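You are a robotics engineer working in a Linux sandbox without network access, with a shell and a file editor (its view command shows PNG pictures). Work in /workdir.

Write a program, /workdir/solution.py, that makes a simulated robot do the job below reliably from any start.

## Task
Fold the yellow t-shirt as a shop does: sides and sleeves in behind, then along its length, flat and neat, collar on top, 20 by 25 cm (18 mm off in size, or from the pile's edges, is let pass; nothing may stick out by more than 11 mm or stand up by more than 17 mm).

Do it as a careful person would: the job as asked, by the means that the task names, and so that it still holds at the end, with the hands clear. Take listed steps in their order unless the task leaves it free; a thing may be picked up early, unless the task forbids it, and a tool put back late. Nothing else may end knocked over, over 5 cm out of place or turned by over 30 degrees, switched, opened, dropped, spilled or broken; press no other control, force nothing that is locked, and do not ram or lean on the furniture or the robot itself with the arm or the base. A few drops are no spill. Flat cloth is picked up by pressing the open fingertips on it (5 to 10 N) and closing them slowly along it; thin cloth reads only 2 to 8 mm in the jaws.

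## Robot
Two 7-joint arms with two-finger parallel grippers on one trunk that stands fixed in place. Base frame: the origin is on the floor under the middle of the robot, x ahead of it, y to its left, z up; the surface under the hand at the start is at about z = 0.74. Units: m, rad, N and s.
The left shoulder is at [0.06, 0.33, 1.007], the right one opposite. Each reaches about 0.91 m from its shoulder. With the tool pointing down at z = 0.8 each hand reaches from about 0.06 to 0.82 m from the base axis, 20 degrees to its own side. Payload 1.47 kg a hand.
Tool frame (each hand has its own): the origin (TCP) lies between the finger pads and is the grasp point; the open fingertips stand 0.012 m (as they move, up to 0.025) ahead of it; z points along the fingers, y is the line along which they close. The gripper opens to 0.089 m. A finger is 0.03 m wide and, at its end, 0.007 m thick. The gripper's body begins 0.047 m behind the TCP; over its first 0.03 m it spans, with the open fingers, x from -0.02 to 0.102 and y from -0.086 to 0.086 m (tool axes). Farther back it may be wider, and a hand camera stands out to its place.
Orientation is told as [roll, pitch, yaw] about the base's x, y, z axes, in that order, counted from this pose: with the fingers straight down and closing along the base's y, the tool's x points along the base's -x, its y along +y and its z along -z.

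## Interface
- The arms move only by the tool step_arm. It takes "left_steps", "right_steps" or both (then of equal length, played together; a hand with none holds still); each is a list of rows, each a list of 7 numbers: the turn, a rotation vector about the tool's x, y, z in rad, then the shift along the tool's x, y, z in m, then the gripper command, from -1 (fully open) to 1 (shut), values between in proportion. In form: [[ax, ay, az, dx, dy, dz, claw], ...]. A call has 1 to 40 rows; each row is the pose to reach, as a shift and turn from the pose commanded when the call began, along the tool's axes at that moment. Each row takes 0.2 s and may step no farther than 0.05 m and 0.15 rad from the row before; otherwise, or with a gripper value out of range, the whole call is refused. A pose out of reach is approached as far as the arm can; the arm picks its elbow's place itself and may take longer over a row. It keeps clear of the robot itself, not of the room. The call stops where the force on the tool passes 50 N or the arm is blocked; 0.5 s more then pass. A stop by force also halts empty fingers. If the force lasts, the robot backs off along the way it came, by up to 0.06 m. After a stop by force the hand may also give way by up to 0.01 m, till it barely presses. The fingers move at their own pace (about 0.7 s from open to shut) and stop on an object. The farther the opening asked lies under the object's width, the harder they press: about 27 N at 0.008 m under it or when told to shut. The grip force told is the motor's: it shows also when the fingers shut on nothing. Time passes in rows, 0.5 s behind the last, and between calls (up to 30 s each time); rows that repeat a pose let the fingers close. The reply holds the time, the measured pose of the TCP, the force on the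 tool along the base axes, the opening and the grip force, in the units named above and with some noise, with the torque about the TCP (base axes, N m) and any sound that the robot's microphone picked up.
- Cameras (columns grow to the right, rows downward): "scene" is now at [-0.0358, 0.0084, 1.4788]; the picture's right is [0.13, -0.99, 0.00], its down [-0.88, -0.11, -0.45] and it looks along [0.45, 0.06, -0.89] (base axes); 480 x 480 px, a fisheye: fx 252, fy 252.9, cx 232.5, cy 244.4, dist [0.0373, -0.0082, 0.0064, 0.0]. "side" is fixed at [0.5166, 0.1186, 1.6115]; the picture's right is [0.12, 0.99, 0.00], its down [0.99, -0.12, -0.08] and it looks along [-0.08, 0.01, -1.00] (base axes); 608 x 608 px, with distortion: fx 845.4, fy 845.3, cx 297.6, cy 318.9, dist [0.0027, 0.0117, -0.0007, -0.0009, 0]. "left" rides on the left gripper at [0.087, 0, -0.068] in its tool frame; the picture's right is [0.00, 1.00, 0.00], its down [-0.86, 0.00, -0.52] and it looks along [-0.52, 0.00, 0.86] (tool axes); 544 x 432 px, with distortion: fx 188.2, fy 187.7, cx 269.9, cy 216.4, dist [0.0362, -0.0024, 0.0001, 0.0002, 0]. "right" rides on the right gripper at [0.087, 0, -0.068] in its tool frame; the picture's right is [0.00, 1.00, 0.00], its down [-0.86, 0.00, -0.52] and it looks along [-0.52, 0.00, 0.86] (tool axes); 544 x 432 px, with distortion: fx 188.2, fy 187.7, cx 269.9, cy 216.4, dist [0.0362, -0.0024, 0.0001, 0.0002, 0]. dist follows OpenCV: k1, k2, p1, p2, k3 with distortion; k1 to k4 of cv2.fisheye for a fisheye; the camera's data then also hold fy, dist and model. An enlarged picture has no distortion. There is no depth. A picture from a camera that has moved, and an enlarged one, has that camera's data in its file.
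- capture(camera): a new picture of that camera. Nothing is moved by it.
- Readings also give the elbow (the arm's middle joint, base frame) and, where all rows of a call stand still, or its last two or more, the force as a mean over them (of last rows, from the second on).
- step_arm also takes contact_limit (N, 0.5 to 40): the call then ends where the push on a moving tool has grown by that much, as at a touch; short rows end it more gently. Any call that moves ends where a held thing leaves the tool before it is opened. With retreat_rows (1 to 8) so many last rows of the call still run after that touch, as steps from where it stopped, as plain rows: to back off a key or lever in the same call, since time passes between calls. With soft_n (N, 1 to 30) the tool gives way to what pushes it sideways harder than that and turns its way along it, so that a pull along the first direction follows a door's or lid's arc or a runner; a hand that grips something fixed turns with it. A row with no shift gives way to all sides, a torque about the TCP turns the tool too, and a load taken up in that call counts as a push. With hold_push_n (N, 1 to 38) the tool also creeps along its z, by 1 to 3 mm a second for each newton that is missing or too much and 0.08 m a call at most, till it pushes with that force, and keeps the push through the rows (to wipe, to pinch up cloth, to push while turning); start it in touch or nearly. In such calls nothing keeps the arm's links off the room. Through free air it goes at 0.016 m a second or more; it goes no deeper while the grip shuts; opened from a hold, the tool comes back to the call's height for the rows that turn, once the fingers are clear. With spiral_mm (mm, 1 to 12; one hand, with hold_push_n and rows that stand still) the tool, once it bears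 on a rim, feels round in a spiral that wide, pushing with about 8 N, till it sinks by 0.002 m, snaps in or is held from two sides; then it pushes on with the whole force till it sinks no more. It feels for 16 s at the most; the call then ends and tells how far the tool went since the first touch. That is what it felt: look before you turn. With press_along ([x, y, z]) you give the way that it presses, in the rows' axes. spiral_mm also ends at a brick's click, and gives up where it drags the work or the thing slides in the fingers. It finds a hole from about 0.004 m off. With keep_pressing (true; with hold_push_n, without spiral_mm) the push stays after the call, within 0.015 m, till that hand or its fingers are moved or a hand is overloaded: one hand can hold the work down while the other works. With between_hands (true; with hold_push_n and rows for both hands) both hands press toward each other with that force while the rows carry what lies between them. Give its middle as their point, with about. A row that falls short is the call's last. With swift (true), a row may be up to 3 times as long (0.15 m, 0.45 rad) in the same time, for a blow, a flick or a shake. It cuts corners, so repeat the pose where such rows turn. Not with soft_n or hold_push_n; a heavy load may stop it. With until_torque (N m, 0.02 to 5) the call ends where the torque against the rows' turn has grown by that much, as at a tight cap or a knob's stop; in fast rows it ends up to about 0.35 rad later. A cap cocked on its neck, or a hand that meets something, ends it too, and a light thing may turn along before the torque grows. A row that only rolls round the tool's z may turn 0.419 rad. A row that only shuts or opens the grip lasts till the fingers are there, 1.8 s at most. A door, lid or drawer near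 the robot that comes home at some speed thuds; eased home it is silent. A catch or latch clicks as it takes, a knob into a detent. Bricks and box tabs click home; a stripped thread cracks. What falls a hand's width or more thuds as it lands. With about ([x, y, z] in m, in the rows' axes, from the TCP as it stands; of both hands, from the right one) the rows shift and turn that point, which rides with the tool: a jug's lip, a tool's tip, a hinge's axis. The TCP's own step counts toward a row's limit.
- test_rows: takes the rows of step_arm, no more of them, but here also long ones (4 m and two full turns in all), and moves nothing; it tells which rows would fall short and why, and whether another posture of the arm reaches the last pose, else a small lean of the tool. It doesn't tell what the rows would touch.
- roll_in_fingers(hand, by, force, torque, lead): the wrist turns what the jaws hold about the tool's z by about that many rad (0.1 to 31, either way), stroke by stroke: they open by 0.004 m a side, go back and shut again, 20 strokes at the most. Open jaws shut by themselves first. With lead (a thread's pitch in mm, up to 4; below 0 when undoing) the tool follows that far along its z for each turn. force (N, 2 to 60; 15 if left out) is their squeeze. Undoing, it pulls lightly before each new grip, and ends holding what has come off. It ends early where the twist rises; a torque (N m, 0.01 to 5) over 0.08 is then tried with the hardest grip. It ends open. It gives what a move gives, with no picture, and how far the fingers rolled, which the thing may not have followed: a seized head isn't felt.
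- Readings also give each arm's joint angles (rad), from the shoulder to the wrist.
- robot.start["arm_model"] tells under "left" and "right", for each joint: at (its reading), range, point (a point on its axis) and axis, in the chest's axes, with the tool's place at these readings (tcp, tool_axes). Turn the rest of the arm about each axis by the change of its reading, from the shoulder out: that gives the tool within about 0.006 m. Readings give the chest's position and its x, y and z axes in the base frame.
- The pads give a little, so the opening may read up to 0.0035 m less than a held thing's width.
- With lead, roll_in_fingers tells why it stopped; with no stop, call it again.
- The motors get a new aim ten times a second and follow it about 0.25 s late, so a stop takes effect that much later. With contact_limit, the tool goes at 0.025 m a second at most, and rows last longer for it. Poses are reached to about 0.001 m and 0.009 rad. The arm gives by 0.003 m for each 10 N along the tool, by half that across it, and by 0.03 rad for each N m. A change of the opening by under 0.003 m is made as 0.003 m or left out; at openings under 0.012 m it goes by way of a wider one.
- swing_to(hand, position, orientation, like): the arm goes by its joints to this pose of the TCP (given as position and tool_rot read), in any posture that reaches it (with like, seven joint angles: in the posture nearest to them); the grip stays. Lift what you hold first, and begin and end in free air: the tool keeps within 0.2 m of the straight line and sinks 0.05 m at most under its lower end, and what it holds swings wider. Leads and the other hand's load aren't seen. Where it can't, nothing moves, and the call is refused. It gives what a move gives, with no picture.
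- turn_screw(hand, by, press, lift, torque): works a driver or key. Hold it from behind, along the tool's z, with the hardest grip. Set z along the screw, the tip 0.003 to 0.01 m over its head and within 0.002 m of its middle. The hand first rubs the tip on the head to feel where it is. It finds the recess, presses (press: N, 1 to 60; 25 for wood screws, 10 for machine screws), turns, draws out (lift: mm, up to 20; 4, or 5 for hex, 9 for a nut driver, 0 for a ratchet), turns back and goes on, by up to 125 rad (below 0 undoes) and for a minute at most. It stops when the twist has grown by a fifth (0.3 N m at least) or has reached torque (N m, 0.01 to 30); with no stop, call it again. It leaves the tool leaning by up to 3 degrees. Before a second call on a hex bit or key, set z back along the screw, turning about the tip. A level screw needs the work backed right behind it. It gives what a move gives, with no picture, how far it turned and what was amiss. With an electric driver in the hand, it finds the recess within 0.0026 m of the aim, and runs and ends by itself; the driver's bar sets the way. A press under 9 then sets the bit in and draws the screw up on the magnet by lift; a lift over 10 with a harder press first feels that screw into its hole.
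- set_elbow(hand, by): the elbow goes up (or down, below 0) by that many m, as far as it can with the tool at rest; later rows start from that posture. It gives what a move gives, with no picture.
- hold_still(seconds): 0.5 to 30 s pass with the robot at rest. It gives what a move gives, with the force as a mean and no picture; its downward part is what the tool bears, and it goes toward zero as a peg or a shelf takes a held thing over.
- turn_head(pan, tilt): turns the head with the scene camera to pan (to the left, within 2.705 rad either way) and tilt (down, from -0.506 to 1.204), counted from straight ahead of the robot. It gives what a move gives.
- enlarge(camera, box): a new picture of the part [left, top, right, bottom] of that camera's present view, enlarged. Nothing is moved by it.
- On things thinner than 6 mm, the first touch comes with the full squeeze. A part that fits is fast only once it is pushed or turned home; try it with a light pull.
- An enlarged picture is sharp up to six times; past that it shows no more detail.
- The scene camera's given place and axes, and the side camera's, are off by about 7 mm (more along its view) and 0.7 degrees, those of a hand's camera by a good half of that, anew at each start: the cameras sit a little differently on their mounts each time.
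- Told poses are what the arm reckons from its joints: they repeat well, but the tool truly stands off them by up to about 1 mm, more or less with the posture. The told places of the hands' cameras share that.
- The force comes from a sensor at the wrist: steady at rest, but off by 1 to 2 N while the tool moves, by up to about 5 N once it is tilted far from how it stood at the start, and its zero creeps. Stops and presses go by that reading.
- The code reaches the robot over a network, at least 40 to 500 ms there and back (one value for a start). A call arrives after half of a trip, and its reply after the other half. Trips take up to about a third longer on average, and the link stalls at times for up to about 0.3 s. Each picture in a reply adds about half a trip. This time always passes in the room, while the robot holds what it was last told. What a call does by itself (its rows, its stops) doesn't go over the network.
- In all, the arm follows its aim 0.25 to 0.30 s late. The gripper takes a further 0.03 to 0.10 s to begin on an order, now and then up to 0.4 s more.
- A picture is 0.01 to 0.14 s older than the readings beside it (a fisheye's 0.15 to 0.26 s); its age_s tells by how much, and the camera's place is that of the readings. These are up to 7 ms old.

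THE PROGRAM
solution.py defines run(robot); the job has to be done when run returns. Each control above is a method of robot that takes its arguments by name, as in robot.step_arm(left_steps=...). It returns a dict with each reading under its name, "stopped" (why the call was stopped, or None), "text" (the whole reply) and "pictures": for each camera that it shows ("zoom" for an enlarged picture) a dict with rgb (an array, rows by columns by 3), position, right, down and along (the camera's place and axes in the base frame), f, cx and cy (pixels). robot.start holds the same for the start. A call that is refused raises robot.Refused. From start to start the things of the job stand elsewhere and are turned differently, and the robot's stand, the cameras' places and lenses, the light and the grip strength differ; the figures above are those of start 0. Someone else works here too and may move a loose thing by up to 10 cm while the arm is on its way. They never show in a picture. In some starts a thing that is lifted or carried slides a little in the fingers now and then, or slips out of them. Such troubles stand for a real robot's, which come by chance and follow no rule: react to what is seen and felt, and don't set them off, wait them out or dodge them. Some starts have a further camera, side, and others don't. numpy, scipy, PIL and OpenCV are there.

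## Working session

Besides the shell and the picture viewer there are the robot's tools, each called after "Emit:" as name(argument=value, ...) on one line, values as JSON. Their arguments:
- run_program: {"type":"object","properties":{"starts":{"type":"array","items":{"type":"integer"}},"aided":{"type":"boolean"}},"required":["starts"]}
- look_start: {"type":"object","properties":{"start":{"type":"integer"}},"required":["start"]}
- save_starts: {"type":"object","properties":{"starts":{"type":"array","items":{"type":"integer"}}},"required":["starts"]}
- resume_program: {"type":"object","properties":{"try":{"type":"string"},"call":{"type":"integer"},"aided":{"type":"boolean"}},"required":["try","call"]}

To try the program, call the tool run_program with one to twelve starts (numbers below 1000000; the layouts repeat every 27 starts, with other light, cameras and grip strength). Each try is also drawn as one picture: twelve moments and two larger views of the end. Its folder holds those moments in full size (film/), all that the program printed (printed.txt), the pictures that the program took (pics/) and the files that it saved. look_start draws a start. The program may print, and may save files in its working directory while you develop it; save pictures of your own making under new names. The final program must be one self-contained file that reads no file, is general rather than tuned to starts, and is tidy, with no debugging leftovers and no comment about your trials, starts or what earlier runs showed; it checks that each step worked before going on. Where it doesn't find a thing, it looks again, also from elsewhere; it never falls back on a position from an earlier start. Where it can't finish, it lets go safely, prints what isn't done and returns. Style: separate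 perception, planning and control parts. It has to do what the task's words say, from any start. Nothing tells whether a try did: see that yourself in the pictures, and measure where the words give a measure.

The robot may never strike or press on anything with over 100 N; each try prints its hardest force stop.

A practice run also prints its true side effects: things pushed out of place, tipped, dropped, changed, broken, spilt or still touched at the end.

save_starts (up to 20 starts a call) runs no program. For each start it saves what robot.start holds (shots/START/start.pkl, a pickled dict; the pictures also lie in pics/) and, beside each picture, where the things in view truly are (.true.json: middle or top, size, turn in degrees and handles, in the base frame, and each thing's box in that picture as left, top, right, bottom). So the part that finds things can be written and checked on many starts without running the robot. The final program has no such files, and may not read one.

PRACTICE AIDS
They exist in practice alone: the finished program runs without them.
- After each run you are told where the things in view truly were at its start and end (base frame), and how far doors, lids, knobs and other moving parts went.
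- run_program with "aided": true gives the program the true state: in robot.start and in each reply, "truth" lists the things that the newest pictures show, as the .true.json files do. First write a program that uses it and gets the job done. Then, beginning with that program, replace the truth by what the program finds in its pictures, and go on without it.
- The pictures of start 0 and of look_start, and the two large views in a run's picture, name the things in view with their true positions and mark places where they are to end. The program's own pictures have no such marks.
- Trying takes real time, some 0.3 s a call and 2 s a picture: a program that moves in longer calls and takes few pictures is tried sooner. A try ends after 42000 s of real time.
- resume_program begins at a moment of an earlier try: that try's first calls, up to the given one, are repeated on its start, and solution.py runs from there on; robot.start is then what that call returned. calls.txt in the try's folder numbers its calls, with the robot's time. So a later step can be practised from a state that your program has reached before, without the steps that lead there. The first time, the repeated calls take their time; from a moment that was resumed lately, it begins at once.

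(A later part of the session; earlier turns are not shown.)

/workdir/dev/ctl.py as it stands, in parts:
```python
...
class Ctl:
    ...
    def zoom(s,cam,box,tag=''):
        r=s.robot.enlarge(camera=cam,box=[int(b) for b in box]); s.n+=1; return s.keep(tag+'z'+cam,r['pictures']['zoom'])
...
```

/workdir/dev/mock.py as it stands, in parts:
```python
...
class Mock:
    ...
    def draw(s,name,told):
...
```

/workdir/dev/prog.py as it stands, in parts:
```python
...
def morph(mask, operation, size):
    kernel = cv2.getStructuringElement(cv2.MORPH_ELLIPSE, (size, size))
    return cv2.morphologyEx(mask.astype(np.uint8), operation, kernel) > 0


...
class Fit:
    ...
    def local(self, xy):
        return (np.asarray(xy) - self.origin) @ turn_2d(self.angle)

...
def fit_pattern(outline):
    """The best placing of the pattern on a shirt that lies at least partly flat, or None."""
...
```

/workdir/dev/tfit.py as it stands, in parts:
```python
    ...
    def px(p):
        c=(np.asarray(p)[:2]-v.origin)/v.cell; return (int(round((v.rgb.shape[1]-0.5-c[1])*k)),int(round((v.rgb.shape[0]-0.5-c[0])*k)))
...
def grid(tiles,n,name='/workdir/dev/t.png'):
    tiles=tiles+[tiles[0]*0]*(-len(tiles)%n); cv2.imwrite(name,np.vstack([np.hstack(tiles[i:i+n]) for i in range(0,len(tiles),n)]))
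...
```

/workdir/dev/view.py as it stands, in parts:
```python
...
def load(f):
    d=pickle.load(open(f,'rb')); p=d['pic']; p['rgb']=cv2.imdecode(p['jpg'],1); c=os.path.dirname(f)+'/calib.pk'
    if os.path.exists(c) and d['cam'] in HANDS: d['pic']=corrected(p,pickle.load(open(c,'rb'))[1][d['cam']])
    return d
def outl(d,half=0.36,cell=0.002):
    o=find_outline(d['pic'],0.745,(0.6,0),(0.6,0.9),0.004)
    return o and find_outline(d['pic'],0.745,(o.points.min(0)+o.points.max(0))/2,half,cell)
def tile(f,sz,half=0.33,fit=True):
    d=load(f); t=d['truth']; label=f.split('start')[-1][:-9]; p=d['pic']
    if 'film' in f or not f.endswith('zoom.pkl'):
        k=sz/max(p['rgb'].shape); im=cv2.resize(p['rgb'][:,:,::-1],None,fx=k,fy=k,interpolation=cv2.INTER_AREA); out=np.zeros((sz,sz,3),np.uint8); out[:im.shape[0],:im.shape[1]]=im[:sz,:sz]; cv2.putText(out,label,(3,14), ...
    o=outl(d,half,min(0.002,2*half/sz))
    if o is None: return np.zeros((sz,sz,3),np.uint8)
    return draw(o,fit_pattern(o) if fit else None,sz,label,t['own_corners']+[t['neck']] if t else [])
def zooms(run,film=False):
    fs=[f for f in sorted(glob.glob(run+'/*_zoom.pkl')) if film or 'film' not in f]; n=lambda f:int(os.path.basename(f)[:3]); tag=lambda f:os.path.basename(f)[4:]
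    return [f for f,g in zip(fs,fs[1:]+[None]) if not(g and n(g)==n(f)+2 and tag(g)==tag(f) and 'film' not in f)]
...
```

```bash
cd /workdir; cat dev/wrap.py dev/view.py dev/tfit.py dev/ed.py solution.py; ls runs
```

```text
"""development wrapper: logs every call, picture and step of prog.Folder to files; prints little."""
import sys,os,time,pickle,traceback,contextlib,functools,numpy as np,cv2
import prog as P
class Done(BaseException): pass
class Proxy:
    def __init__(s,robot,limit,wall):
        s.robot=robot; s.start=robot.start; s.Refused=robot.Refused; s.n=0; s.r=robot.start; s.limit=limit; s.t0=time.time(); s.wall=wall; s.tag='start'; s.f=open('log.txt','w',buffering=1); s.trace=[]
    def truth(s): return (s.r.get('truth') or [None])[0]
    def log(s,*a): print(*a,file=s.f)
    def __getattr__(s,name):
        def call(**k):
            if s.r['t']>s.limit or time.time()-s.t0>s.wall: raise Done()
            r=getattr(s.robot,name)(**k); s.n+=1; s.r=dict(s.r,**{a:b for a,b in r.items() if a!='pictures'})
            for cam,p in (r.get('pictures') or {}).items():
                q=dict(p); q['jpg']=cv2.imencode('.jpg',q.pop('rgb'),[cv2.IMWRITE_JPEG_QUALITY,95])[1]
                pickle.dump(dict(pic=q,cam=k.get('camera'),truth=s.truth(),r=s.r),open(f'{s.n:03d}_{s.tag}_{cam}.pkl','wb'))
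            if name not in('capture','enlarge'):
                f=lambda v,n=3:np.round(np.array(v,float),n).tolist()
                s.log(f"  [{s.n}] {name} t{r['t']} w{time.time()-s.t0:.0f}",*[f"|{h[0]} {f(r[h+'_position'])} F{f(r[h+'_force'],1)} o{r[h+'_grip_width']:.4f} q{f(r[h+'_joint angles'],1)}" for h in P.HANDS if h+'_steps' in k or k.get('hand')==h],r['stopped'] or '')
                extra=[l for l in r['text'].split('\n') if l and not l.startswith(('t:','left_','right_','chest','head','left joints','right joints'))]
                if extra: s.log('     TEXT',extra)
            return r
        return call
STEPS='prepare survey take trail_out hang_and_lay open_out turn_over fold_first_side fold_second_side fold_length let_go touch_up'.split()
def run(robot,variant={},limit=330,wall=3.2*3600,truth_face=False,film=True):
    px=Proxy(robot,limit,wall); story=[]
    class F(P.Folder): pass
    for k,v in variant.items(): setattr(F,k,v) if hasattr(F,k) else setattr(P,k,v)
    def logged(name):
        f=getattr(P.Folder,name)
        def g(self,*a,**k):
            old=px.tag; px.tag=name; t=px.truth(); px.log(name,'t',px.r['t'],*([t['own_corners'],t['neck'],'top',t['top_z'],'open',t['lies_open']] if t else []))
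            if name=='take': px.log('   grips',{h:g and (g.point.round(3).tolist(),g.outward.round(2).tolist()) for h,g in a[0].items()})
            if name not in('survey','take','trail_out','hang_and_lay'): story.append(f"{name.replace('fold_','')}@{px.r['t']:.0f}")
            try: return f(self,*a,**k)
            finally:
                px.tag=old
                if name=='prepare': px.log('table',self.table,{h:m.round(4).tolist() for h,m in self.eyes.mounts.items()}); pickle.dump((self.table,self.eyes.mounts),open('calib.pk','wb'))
        return g
    for n in STEPS:
        if hasattr(P.Folder,n): setattr(F,n,logged(n))
    def face(self,o):
        seen=P.Folder.face_shows(self,o); t=px.truth()
        if not t: return seen
        up=cv2.contourArea(np.array(t['own_corners'],np.float32)[:,:2].copy(),True)>0; px.log('   face seen',seen,'truth',up)
        return (seen or up and self.along is None) if truth_face else seen
    F.face_shows=face
    def carry(self,*a,**k):
        P.Folder.carry(self,*a,**k)
        if film and k.get('step',1)>0.01 and len(next(iter(a[0].values())))>1: old=px.tag; px.tag+='_film'; px.enlarge(camera='scene',box=[115,60,365,310]); px.tag=old
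    F.carry=carry
    px.log(variant); F(px) if 0 else None
    with contextlib.redirect_stdout(px.f):
        try: F(px).run()
        except Done: story.append('LIMIT')
        except Exception: traceback.print_exc(file=px.f); story.append('CRASH '+traceback.format_exc()[-200:])
    px.log('END',px.r['t'],px.truth()); px.log(*story)
    print(*story[1:],'end',px.r['t'],*[l.strip() for l in open('log.txt') if l.startswith(('folded','Not done'))])
import sys,glob,pickle,os,re; sys.path.insert(0,'/workdir/dev')
from tfit import *
def load(f):
    d=pickle.load(open(f,'rb')); p=d['pic']; p['rgb']=cv2.imdecode(p['jpg'],1); c=os.path.dirname(f)+'/calib.pk'
    if os.path.exists(c) and d['cam'] in HANDS: d['pic']=corrected(p,pickle.load(open(c,'rb'))[1][d['cam']])
    return d
def outl(d,half=0.36,cell=0.002):
    o=find_outline(d['pic'],0.745,(0.6,0),(0.6,0.9),0.004)
    return o and find_outline(d['pic'],0.745,(o.points.min(0)+o.points.max(0))/2,half,cell)
def tile(f,sz,half=0.33,fit=True):
    d=load(f); t=d['truth']; label=f.split('start')[-1][:-9]; p=d['pic']
    if 'film' in f or not f.endswith('zoom.pkl'):
        k=sz/max(p['rgb'].shape); im=cv2.resize(p['rgb'][:,:,::-1],None,fx=k,fy=k,interpolation=cv2.INTER_AREA); out=np.zeros((sz,sz,3),np.uint8); out[:im.shape[0],:im.shape[1]]=im[:sz,:sz]; cv2.putText(out,label,(3,14),0,0.45,(0,255,0),1); return out
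    o=outl(d,half,min(0.002,2*half/sz))
    if o is None: return np.zeros((sz,sz,3),np.uint8)
    return draw(o,fit_pattern(o) if fit else None,sz,label,t['own_corners']+[t['neck']] if t else [])
def zooms(run,film=False):
    fs=[f for f in sorted(glob.glob(run+'/*_zoom.pkl')) if film or 'film' not in f]; n=lambda f:int(os.path.basename(f)[:3]); tag=lambda f:os.path.basename(f)[4:]
    return [f for f,g in zip(fs,fs[1:]+[None]) if not(g and n(g)==n(f)+2 and tag(g)==tag(f) and 'film' not in f)]
if __name__=='__main__':
    # view.py SIZE COLS RUN STARTS [regex] [half] [nofit]
    sz=int(sys.argv[1]); n=int(sys.argv[2]); tiles=[]; rx=sys.argv[5] if len(sys.argv)>5 else ''; half=float(sys.argv[6]) if len(sys.argv)>6 else 0.33
    for k in sys.argv[4].split(','):
        run=(sys.argv[3] if '/' in sys.argv[3] else '/workdir/runs/'+sys.argv[3])+'_start'+k
        row=[tile(f,sz,half,len(sys.argv)<8) for f in zooms(run,'film' in rx) if re.search(rx,os.path.basename(f))]; tiles+=row
    grid(tiles,n)
import sys,glob,pickle,time; sys.path.insert(0,'/workdir/dev')
from prog import *
def draw(o,f=None,sz=400,label='',marks=()):
    v=o.view; im=v.rgb[::-1,::-1,::-1].copy(); k=sz/max(im.shape[:2]); im=cv2.resize(im,None,fx=k,fy=k,interpolation=cv2.INTER_AREA if k<1 else cv2.INTER_CUBIC)
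    def px(p):
        c=(np.asarray(p)[:2]-v.origin)/v.cell; return (int(round((v.rgb.shape[1]-0.5-c[1])*k)),int(round((v.rgb.shape[0]-0.5-c[0])*k)))
    for p,s in zip(o.points,o.sure):
        if not s: cv2.circle(im,px(p),1,(255,0,255),-1)
    for c in o.corners(): cv2.line(im,px(c.point),px(c.point+0.02*c.bend*c.outward),(255,255,255),1)
    if f:
        for p,m in zip(f.place(PATTERN),f.matched): cv2.circle(im,px(p),1,(0,255,0) if m else (0,0,255),-1)
    for m in marks: cv2.drawMarker(im,px(m),(0,0,0),cv2.MARKER_CROSS,9)
    pp=o.print_place()
    if pp is not None: cv2.circle(im,px(pp),6,(255,0,0),1)
    cv2.putText(im,label,(3,14),0,0.45,(0,255,0),1); out=np.zeros((sz,sz,3),np.uint8); out[:im.shape[0],:im.shape[1]]=im[:sz,:sz]; return out
def grid(tiles,n,name='/workdir/dev/t.png'):
    tiles=tiles+[tiles[0]*0]*(-len(tiles)%n); cv2.imwrite(name,np.vstack([np.hstack(tiles[i:i+n]) for i in range(0,len(tiles),n)]))
if __name__=='__main__':
    tiles=[]
    for g in sorted(glob.glob('/workdir/runs/004*/*flatzleft.pkl')+glob.glob('/workdir/runs/004*/*flatzright.pkl')):
        d=pickle.load(open(g,'rb')); t=time.time(); o=find_outline(d['pic'],0.745,d['truth']['centre'],0.36); f=fit_pattern(o); s=-f.far_side
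        print(g[-32:],round(time.time()-t,2),round(o.area,3),f.matched.mean().round(2),[f.share(s,*r).round(2) for r in (((0.06,0.2),(0,0.1)),((0.15,0.3),(0.08,0.23)),((0.15,0.2),(0.23,0.44)),((0.05,0.2),(0.38,0.5)))])
        tiles.append(draw(o,f,460,g.split('start')[1][:-4],d['truth']['own_corners']+[d['truth']['neck']]))
    grid(tiles,4)
def sub(p,a,b,n=1):
    p='/workdir/'+p; s=open(p).read(); assert a in s,(p,a); open(p,'w').write(s.replace(a,b) if n==0 else s.replace(a,b,n))
def between(p,a,b,new):
    p='/workdir/'+p; s=open(p).read(); i=s.index(a); j=s.index(b,i) if b else len(s); open(p,'w').write(s[:i]+new+s[j:])
import sys,os
sys.path.insert(0,'/workdir/dev')
import wrap
def run(robot):
    k=int(os.getcwd().split('start')[-1])
    wrap.run(robot,dict(HEM_BY_CORNER=k%3==2,ONE_HAND=k%2==1,LENGTH_ARC=(0.11,0.17)[k//2%2],SIDE_ARC=(0.55,0.8)[k//4%2]),limit=290,truth_face=True)
003_start0
004_start0
004_start1
004_start10
004_start11
004_start15
004_start18
004_start2
004_start4
004_start5
004_start7
004_start8
004_start9
005_start0
005_start1
005_start10
005_start11
005_start2
005_start3
005_start4
005_start5
005_start6
005_start7
005_start8
005_start9
```

```bash
cd /workdir/dev; cat > flat.py <<'EOF'
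from view import *
fs=[]
for k,n in ((7,98),(4,64),(1,96),(1,120),(9,133),(0,122)):
    fs+=glob.glob(f'/workdir/runs/005_start{k}/{n:03d}_*zoom.pkl')
grid([tile(f,620,0.33) for f in fs],3)
EOF
python flat.py; grep -h -A3 "^fold_first_side" ../runs/005_start7/log.txt | head -20
```

```text
fold_first_side t 166.4 [[0.628, 0.26, 0.747], [0.348, 0.192, 0.689], [0.352, -0.2, 0.765], [0.796, -0.052, 0.741]] [0.585, -0.212, 0.742] top 0.765 open 0.87
take t 166.4 [[0.628, 0.26, 0.747], [0.348, 0.192, 0.689], [0.352, -0.2, 0.765], [0.796, -0.052, 0.741]] [0.585, -0.212, 0.742] top 0.765 open 0.87
   grips {'left': ([0.574, 0.248], [-0.28, 0.96]), 'right': ([0.692, -0.162], [0.28, -0.96])}
  [99] step_arm t170.4 w4122 |l [0.576, 0.243, 0.85] F[0.2, -0.1, -0.4] o0.0449 q[-0.3, 0.3, 0.4, 2.0, -0.1, 0.8, 0.5] |r [0.691, -0.16, 0.849] F[0.2, 0.3, 0.1] o0.0456 q[-0.1, 0.8, 0.5, 1.3, -0.3, 1.1, 0.2] 
--
fold_first_side t 278.8 [[0.653, 0.182, 0.742], [0.389, 0.214, 0.745], [0.492, -0.171, 0.75], [0.723, -0.176, 0.745]] [0.455, -0.256, 0.742] top 0.77 open 0.78
take t 278.8 [[0.653, 0.182, 0.742], [0.389, 0.214, 0.745], [0.492, -0.171, 0.75], [0.723, -0.176, 0.745]] [0.455, -0.256, 0.742] top 0.77 open 0.78
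   grips {'left': ([0.628, 0.18], [0.15, 0.99]), 'right': ([0.562, -0.257], [-0.15, -0.99])}
  [162] step_arm t282.5 w6138 |l [0.628, 0.178, 0.851] F[-0.1, 0.0, -0.5] o0.0451 q[0.5, 0.5, -0.3, 1.7, 0.3, 1.0, -0.1] |r [0.561, -0.255, 0.85] F[0.0, 0.1, -0.1] o0.0444 q[-2.0, -0.6, 2.0, 2.0, 0.7, 1.0, -0.2] 
```

View /workdir/dev/t.png

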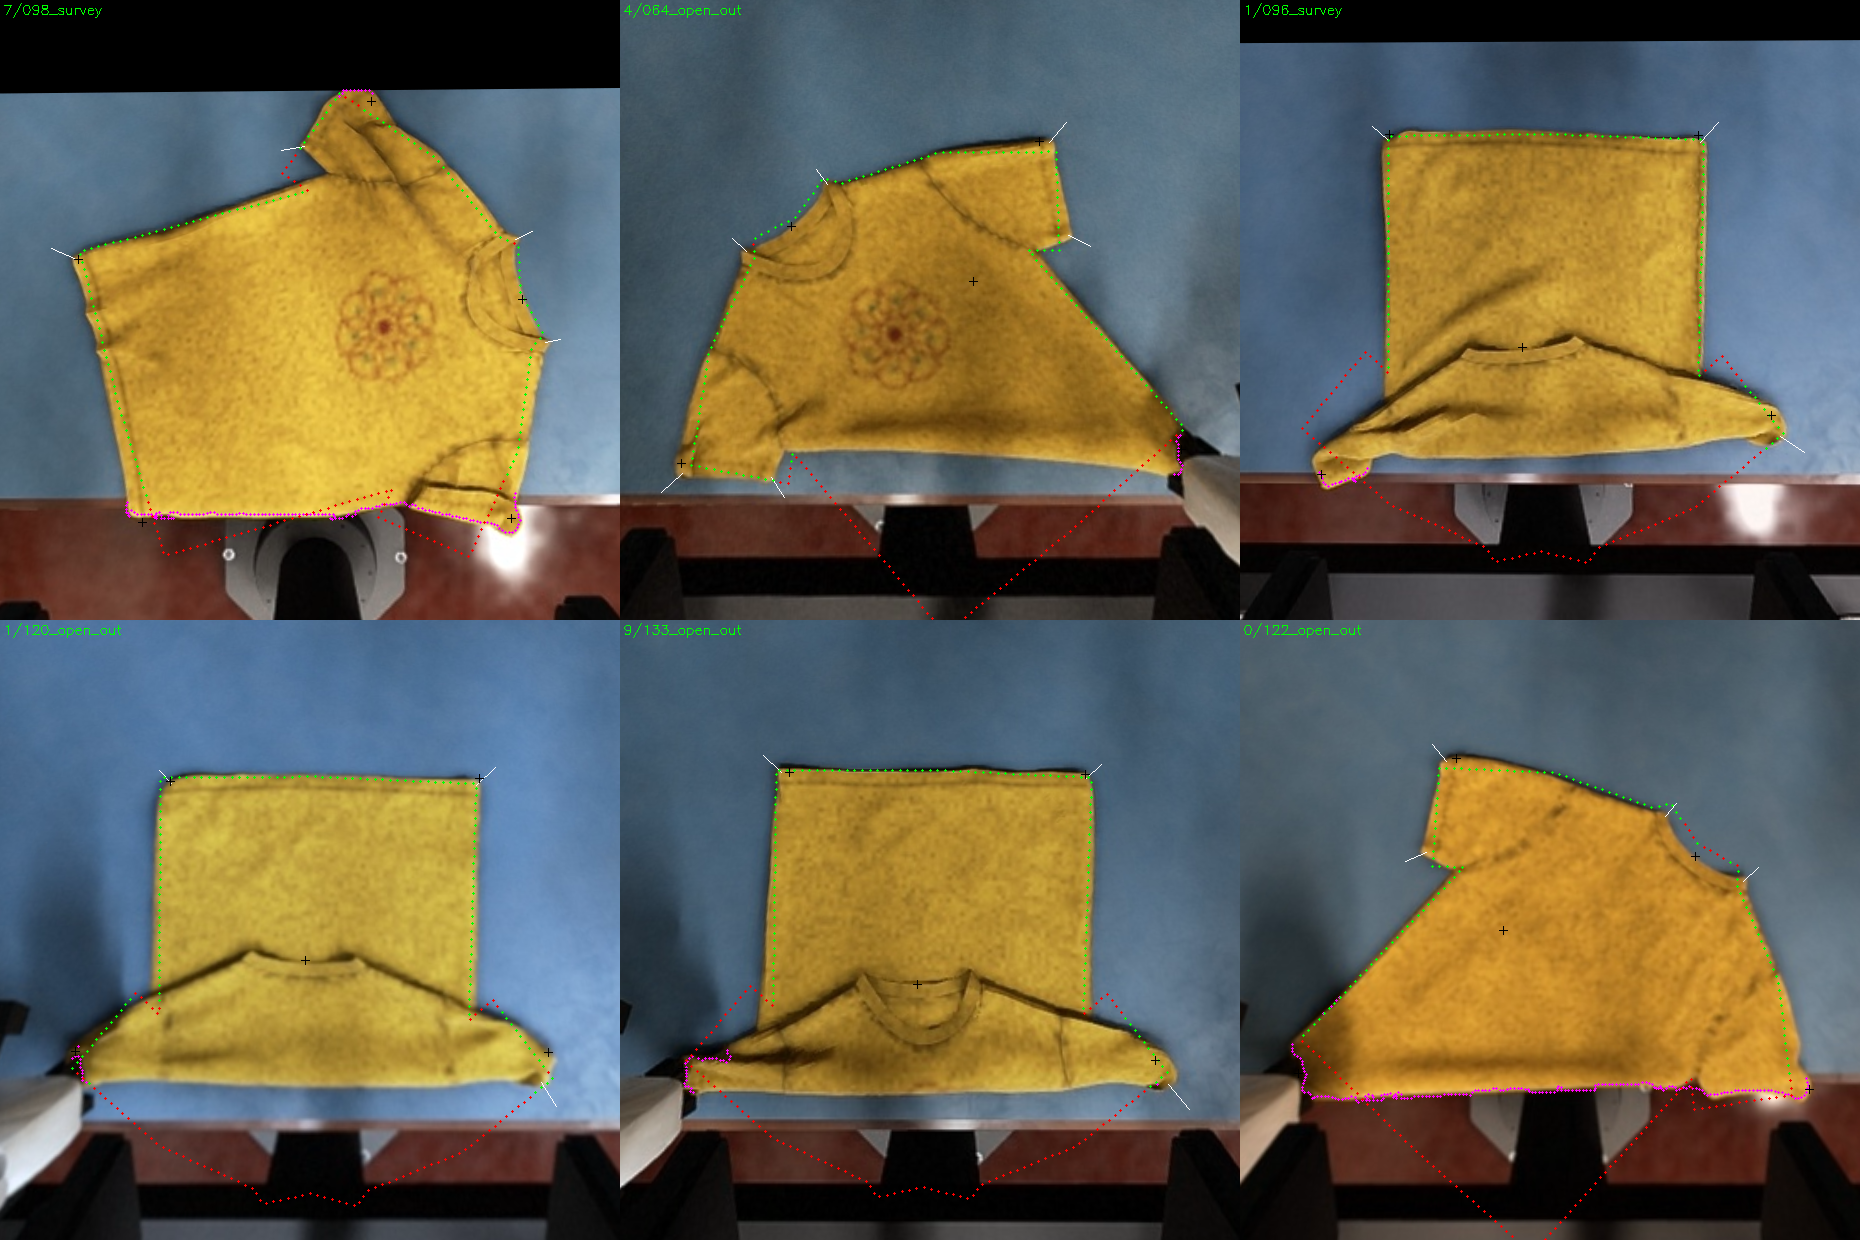

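```bash
cd /workdir/dev; cat > pat.py <<'EOF'
from view import *
import matplotlib; matplotlib.use('Agg'); import matplotlib.pyplot as plt
fig,ax=plt.subplots(1,2,figsize=(18,10))
for k,n in ((7,98),(4,64),(0,122),(8,80),(4,133),(10,101),(3,100),(7,113)):
    f=glob.glob(f'/workdir/runs/005_start{k}/{n:03d}_*zoom.pkl')
    if not f: print('no',k,n); continue
    d=load(f[0]); o=outl(d); ft=fit_pattern(o); l=ft.local(o.points[o.sure]); l[:,0]*=ft.far_side
    ax[0].plot(l[:,0],l[:,1],'.',ms=3,label=f'{k}/{n}')
    t=d['truth']; print(k,n,(ft.local(np.array(t['own_corners']+[t['neck']])[:,:2])*[ft.far_side,1]).round(3).tolist())
    if (k,n) in((4,64),(0,122),(8,80)): ax[1].plot(abs(l[:,0]),l[:,1],'.',ms=4)
for a in ax: a.plot(*HALF_PATTERN.T,'k-',lw=.7); a.set_aspect('equal'); a.invert_yaxis(); a.grid(); 
ax[1].set_ylim(0.3,-0.02); ax[1].set_xticks(np.arange(0,0.3,0.02)); ax[1].set_yticks(np.arange(0,0.3,0.02)); ax[0].legend(); plt.tight_layout(); plt.savefig('t.png',dpi=90)
EOF
python pat.py
```

```text
Traceback (most recent call last):
  File "/workdir/dev/pat.py", line 2, in <module>
    import matplotlib; matplotlib.use('Agg'); import matplotlib.pyplot as plt
    ^^^^^^^^^^^^^^^^^
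ModuleNotFoundError: No module named 'matplotlib'
```

View /workdir/dev/t.png

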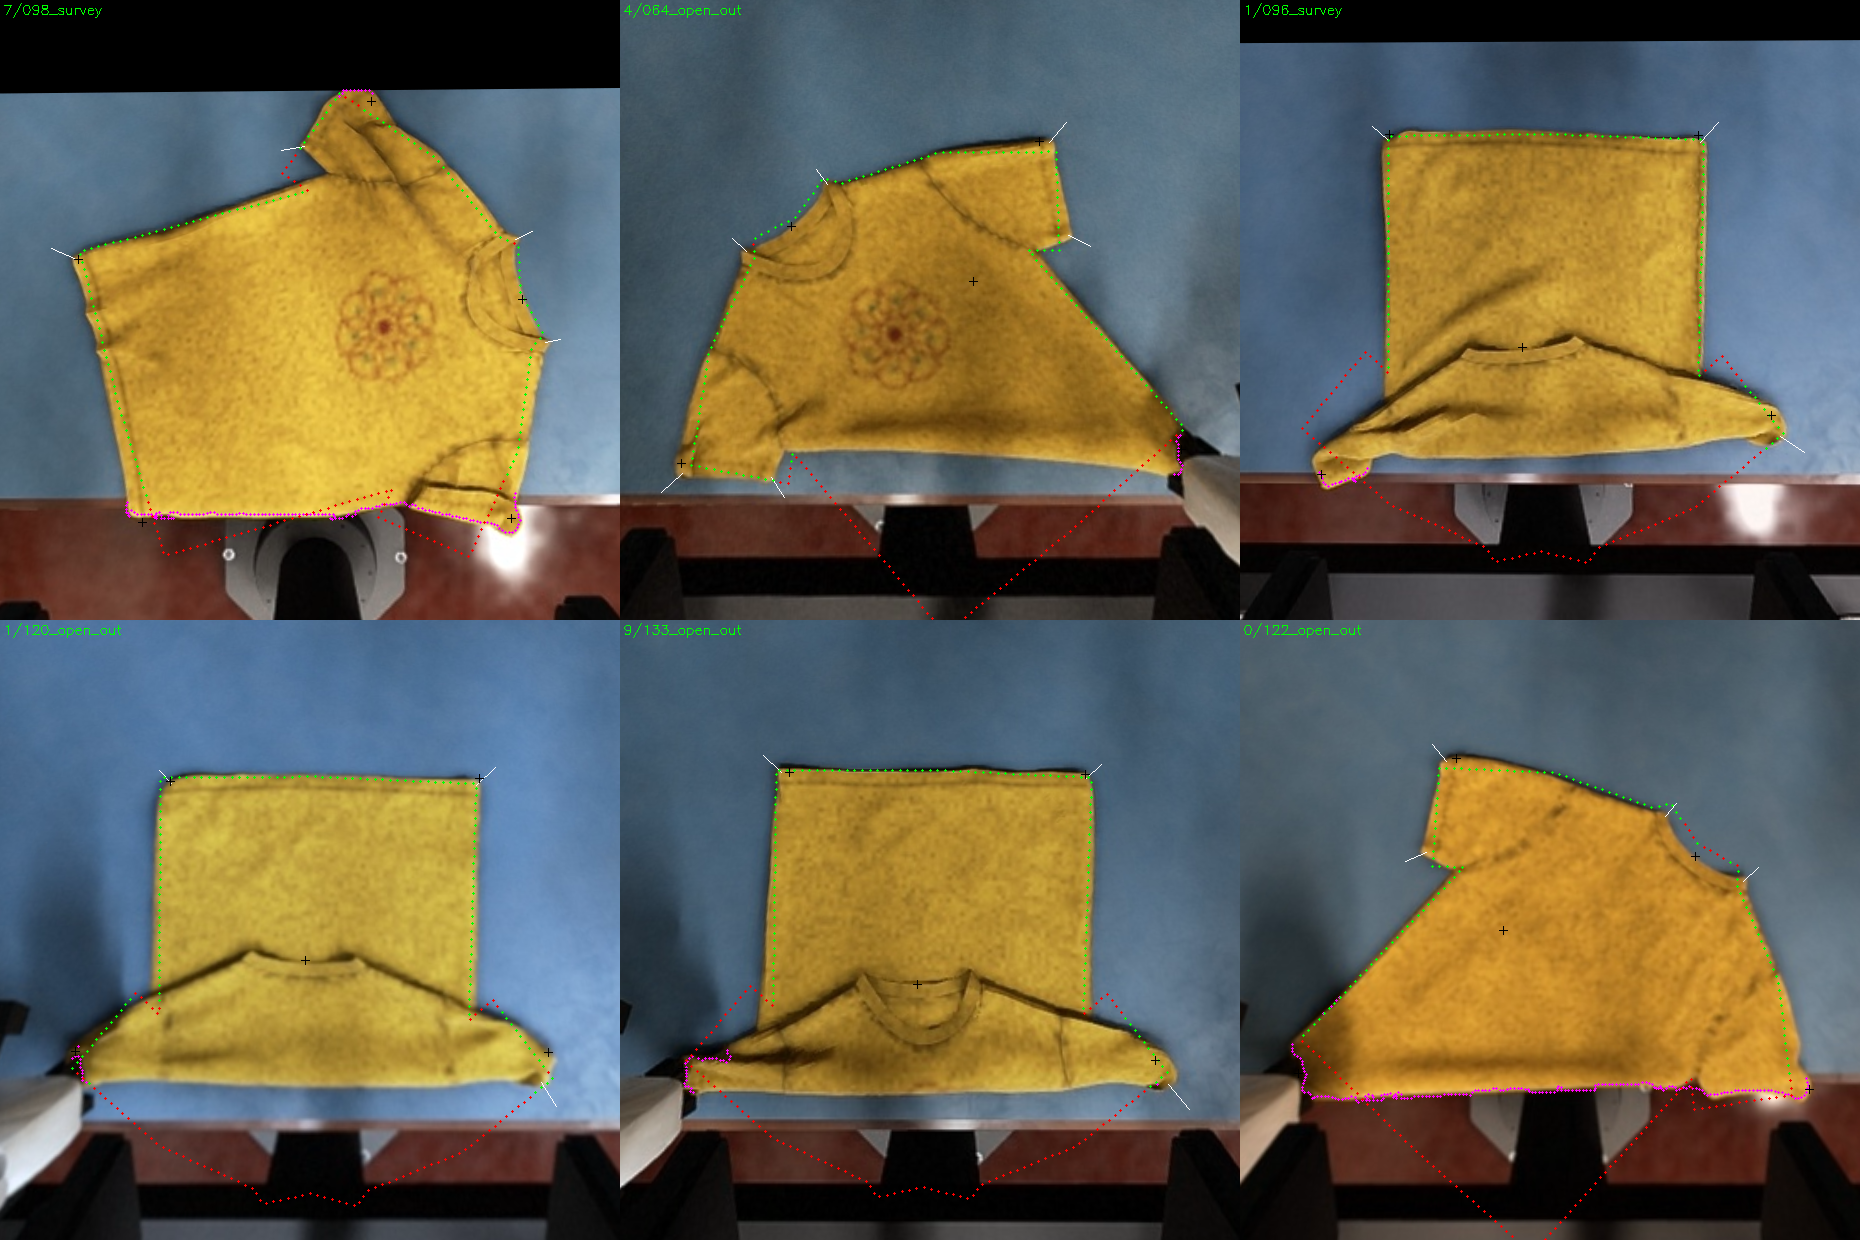

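```bash
cd /workdir/dev; cat > pat.py <<'EOF'
from view import *
K=1800; im=np.full((950,1100,3),255,np.uint8); px=lambda p:(int((p[0]+0.3)*K),int((p[1]+0.02)*K))
for g in np.arange(-0.3,0.52,0.02): 
    cv2.line(im,px((g,-1)),px((g,1)),(225,225,225),1); cv2.line(im,px((-1,g)),px((1,g)),(225,225,225),1)
    cv2.putText(im,f'{g*100:.0f}',px((g,-0.01)),0,0.35,(0,0,0),1); cv2.putText(im,f'{g*100:.0f}',px((-0.3,g)),0,0.35,(0,0,0),1)
cols=[(255,0,0),(0,160,0),(0,0,255),(200,0,200),(0,160,200),(200,160,0),(90,90,90),(0,90,160)]
for c,(k,n) in zip(cols,((7,98),(4,64),(0,122),(8,80),(4,133),(10,101),(3,100),(7,113))):
    f=glob.glob(f'/workdir/runs/005_start{k}/{n:03d}_*zoom.pkl')
    if not f: print('no',k,n); continue
    d=load(f[0]); o=outl(d); ft=fit_pattern(o); l=ft.local(o.points[o.sure]); l[:,0]*=ft.far_side
    for p in l: cv2.circle(im,px(p),2,c,-1)
    t=d['truth']; print(k,n,c,(ft.local(np.array(t['own_corners']+[t['neck']])[:,:2])*[ft.far_side,1]).round(3).tolist())
for p in PATTERN: cv2.circle(im,px(p),3,(0,0,0),1)
cv2.imwrite('t.png',im)
EOF
python pat.py
```

```text
7 98 (255, 0, 0) [[0.162, 0.455], [-0.126, 0.466], [-0.229, 0.087], [0.238, 0.109], [-0.008, 0.012]]
4 64 (0, 160, 0) [[0.099, 0.187], [0.151, 0.467], [0.25, 0.121], [-0.262, 0.13], [-0.008, 0.016]]
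0 122 (0, 0, 255) [[0.089, 0.218], [0.143, 0.479], [0.252, 0.119], [-0.263, 0.117], [-0.005, 0.02]]
8 80 (200, 0, 200) [[0.135, 0.438], [-0.167, 0.391], [-0.15, 0.147], [0.195, 0.114], [-0.001, 0.005]]
4 133 (0, 160, 200) [[-0.126, 0.463], [0.129, 0.468], [0.252, 0.123], [0.018, 0.095], [-0.003, 0.008]]
10 101 (200, 160, 0) [[-0.14, 0.452], [0.124, 0.471], [0.246, 0.139], [0.042, 0.103], [-0.003, 0.005]]
3 100 (90, 90, 90) [[0.145, 0.472], [-0.037, 0.45], [-0.015, 0.116], [0.257, 0.09], [-0.017, 0.019]]
7 113 (0, 90, 160) [[-0.035, 0.462], [0.159, 0.48], [0.262, 0.105], [0.102, 0.093], [-0.004, 0.011]]
```

View /workdir/dev/t.png

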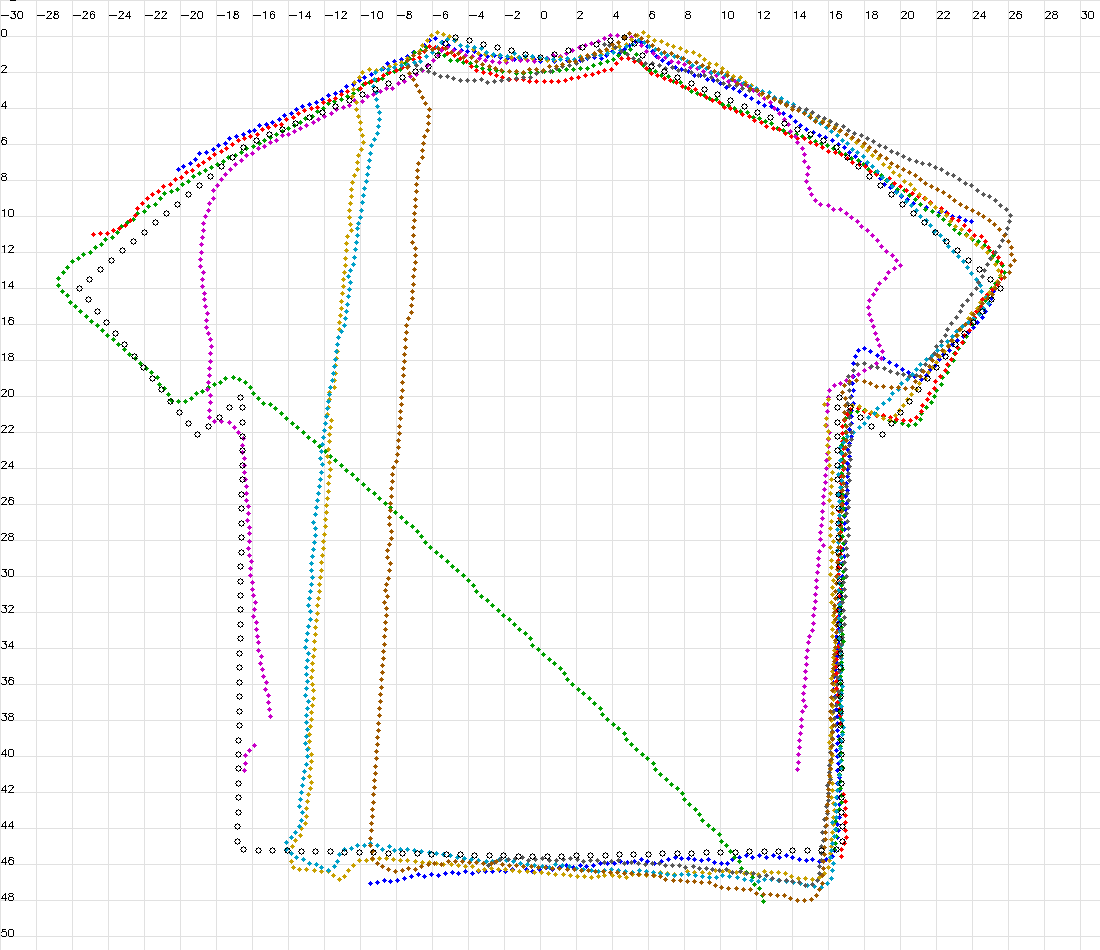

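```bash
cd /workdir/dev; cat ../shots/0/pics/*side*.true.json | head -c 900; echo; cat > red.py <<'EOF'
from view import *
T=[];U=[]
for k,n in ((7,98),(4,133),(10,101),(3,100),(0,122),(7,113)):
    d=load(glob.glob(f'/workdir/runs/005_start{k}/{n:03d}_*zoom.pkl')[0]); o=outl(d,0.3); v=o.view
    s=cv2.GaussianBlur(v.rgb.astype(np.float32),(0,0),0.8); r,g,b=np.moveaxis(s,-1,0); h=(r-g)/(r+g+10); inner=morph(o.mask,cv2.MORPH_ERODE,7); h=h-np.median(h[inner])
    print(k,n,np.percentile(h[inner],[50,90,99,99.7,99.97]).round(3))
    T.append(v.rgb[::-1,::-1,::-1]); U.append(np.dstack([np.clip(h*inner*1500+40,0,255).astype(np.uint8)[::-1,::-1]]*3))
V=[];W=[]
for k in (0,1,2,5,8,9):
    d=load(zooms(f'/workdir/runs/005_start{k}')[0]); o=outl(d,0.3); V.append(draw(o,None,300,str(k),d['truth']['own_corners']+[d['truth']['centre']])); W.append(np.dstack([(o.view.yellow*120+o.mask*60+o.view.mat*30).astype(np.uint8)[::-1,::-1]]*3))
grid([cv2.resize(t,(300,300)) for t in T+U+V+W],6)
EOF
python red.py
```

```text
{"time_s": 0.0, "things": [{"name": "yellow t-shirt", "centre": [0.606, 0.206, 0.766], "corners": [[0.654, 0.347, 0.748], [0.479, 0.226, 0.745], [0.558, 0.081, 0.77], [0.725, 0.191, 0.743]], "top_z": 0.82, "own_corners": [[0.546, 0.207, 0.746], [0.589, 0.239, 0.742], [0.602, 0.171, 0.741], [0.664, 0.34, 0.747]], "lies_open": 0.2, "neck": [0.658, 0.225, 0.742], "box": [262, 338, 539, 586]}]}
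7 98 [0.    0.032 0.062 0.079 0.207]
4 133 [0.    0.024 0.109 0.14  0.219]
10 101 [0.    0.024 0.089 0.12  0.204]
3 100 [0.    0.02  0.063 0.092 0.208]
0 122 [0.    0.013 0.042 0.052 0.067]
7 113 [0.    0.035 0.112 0.139 0.166]
```

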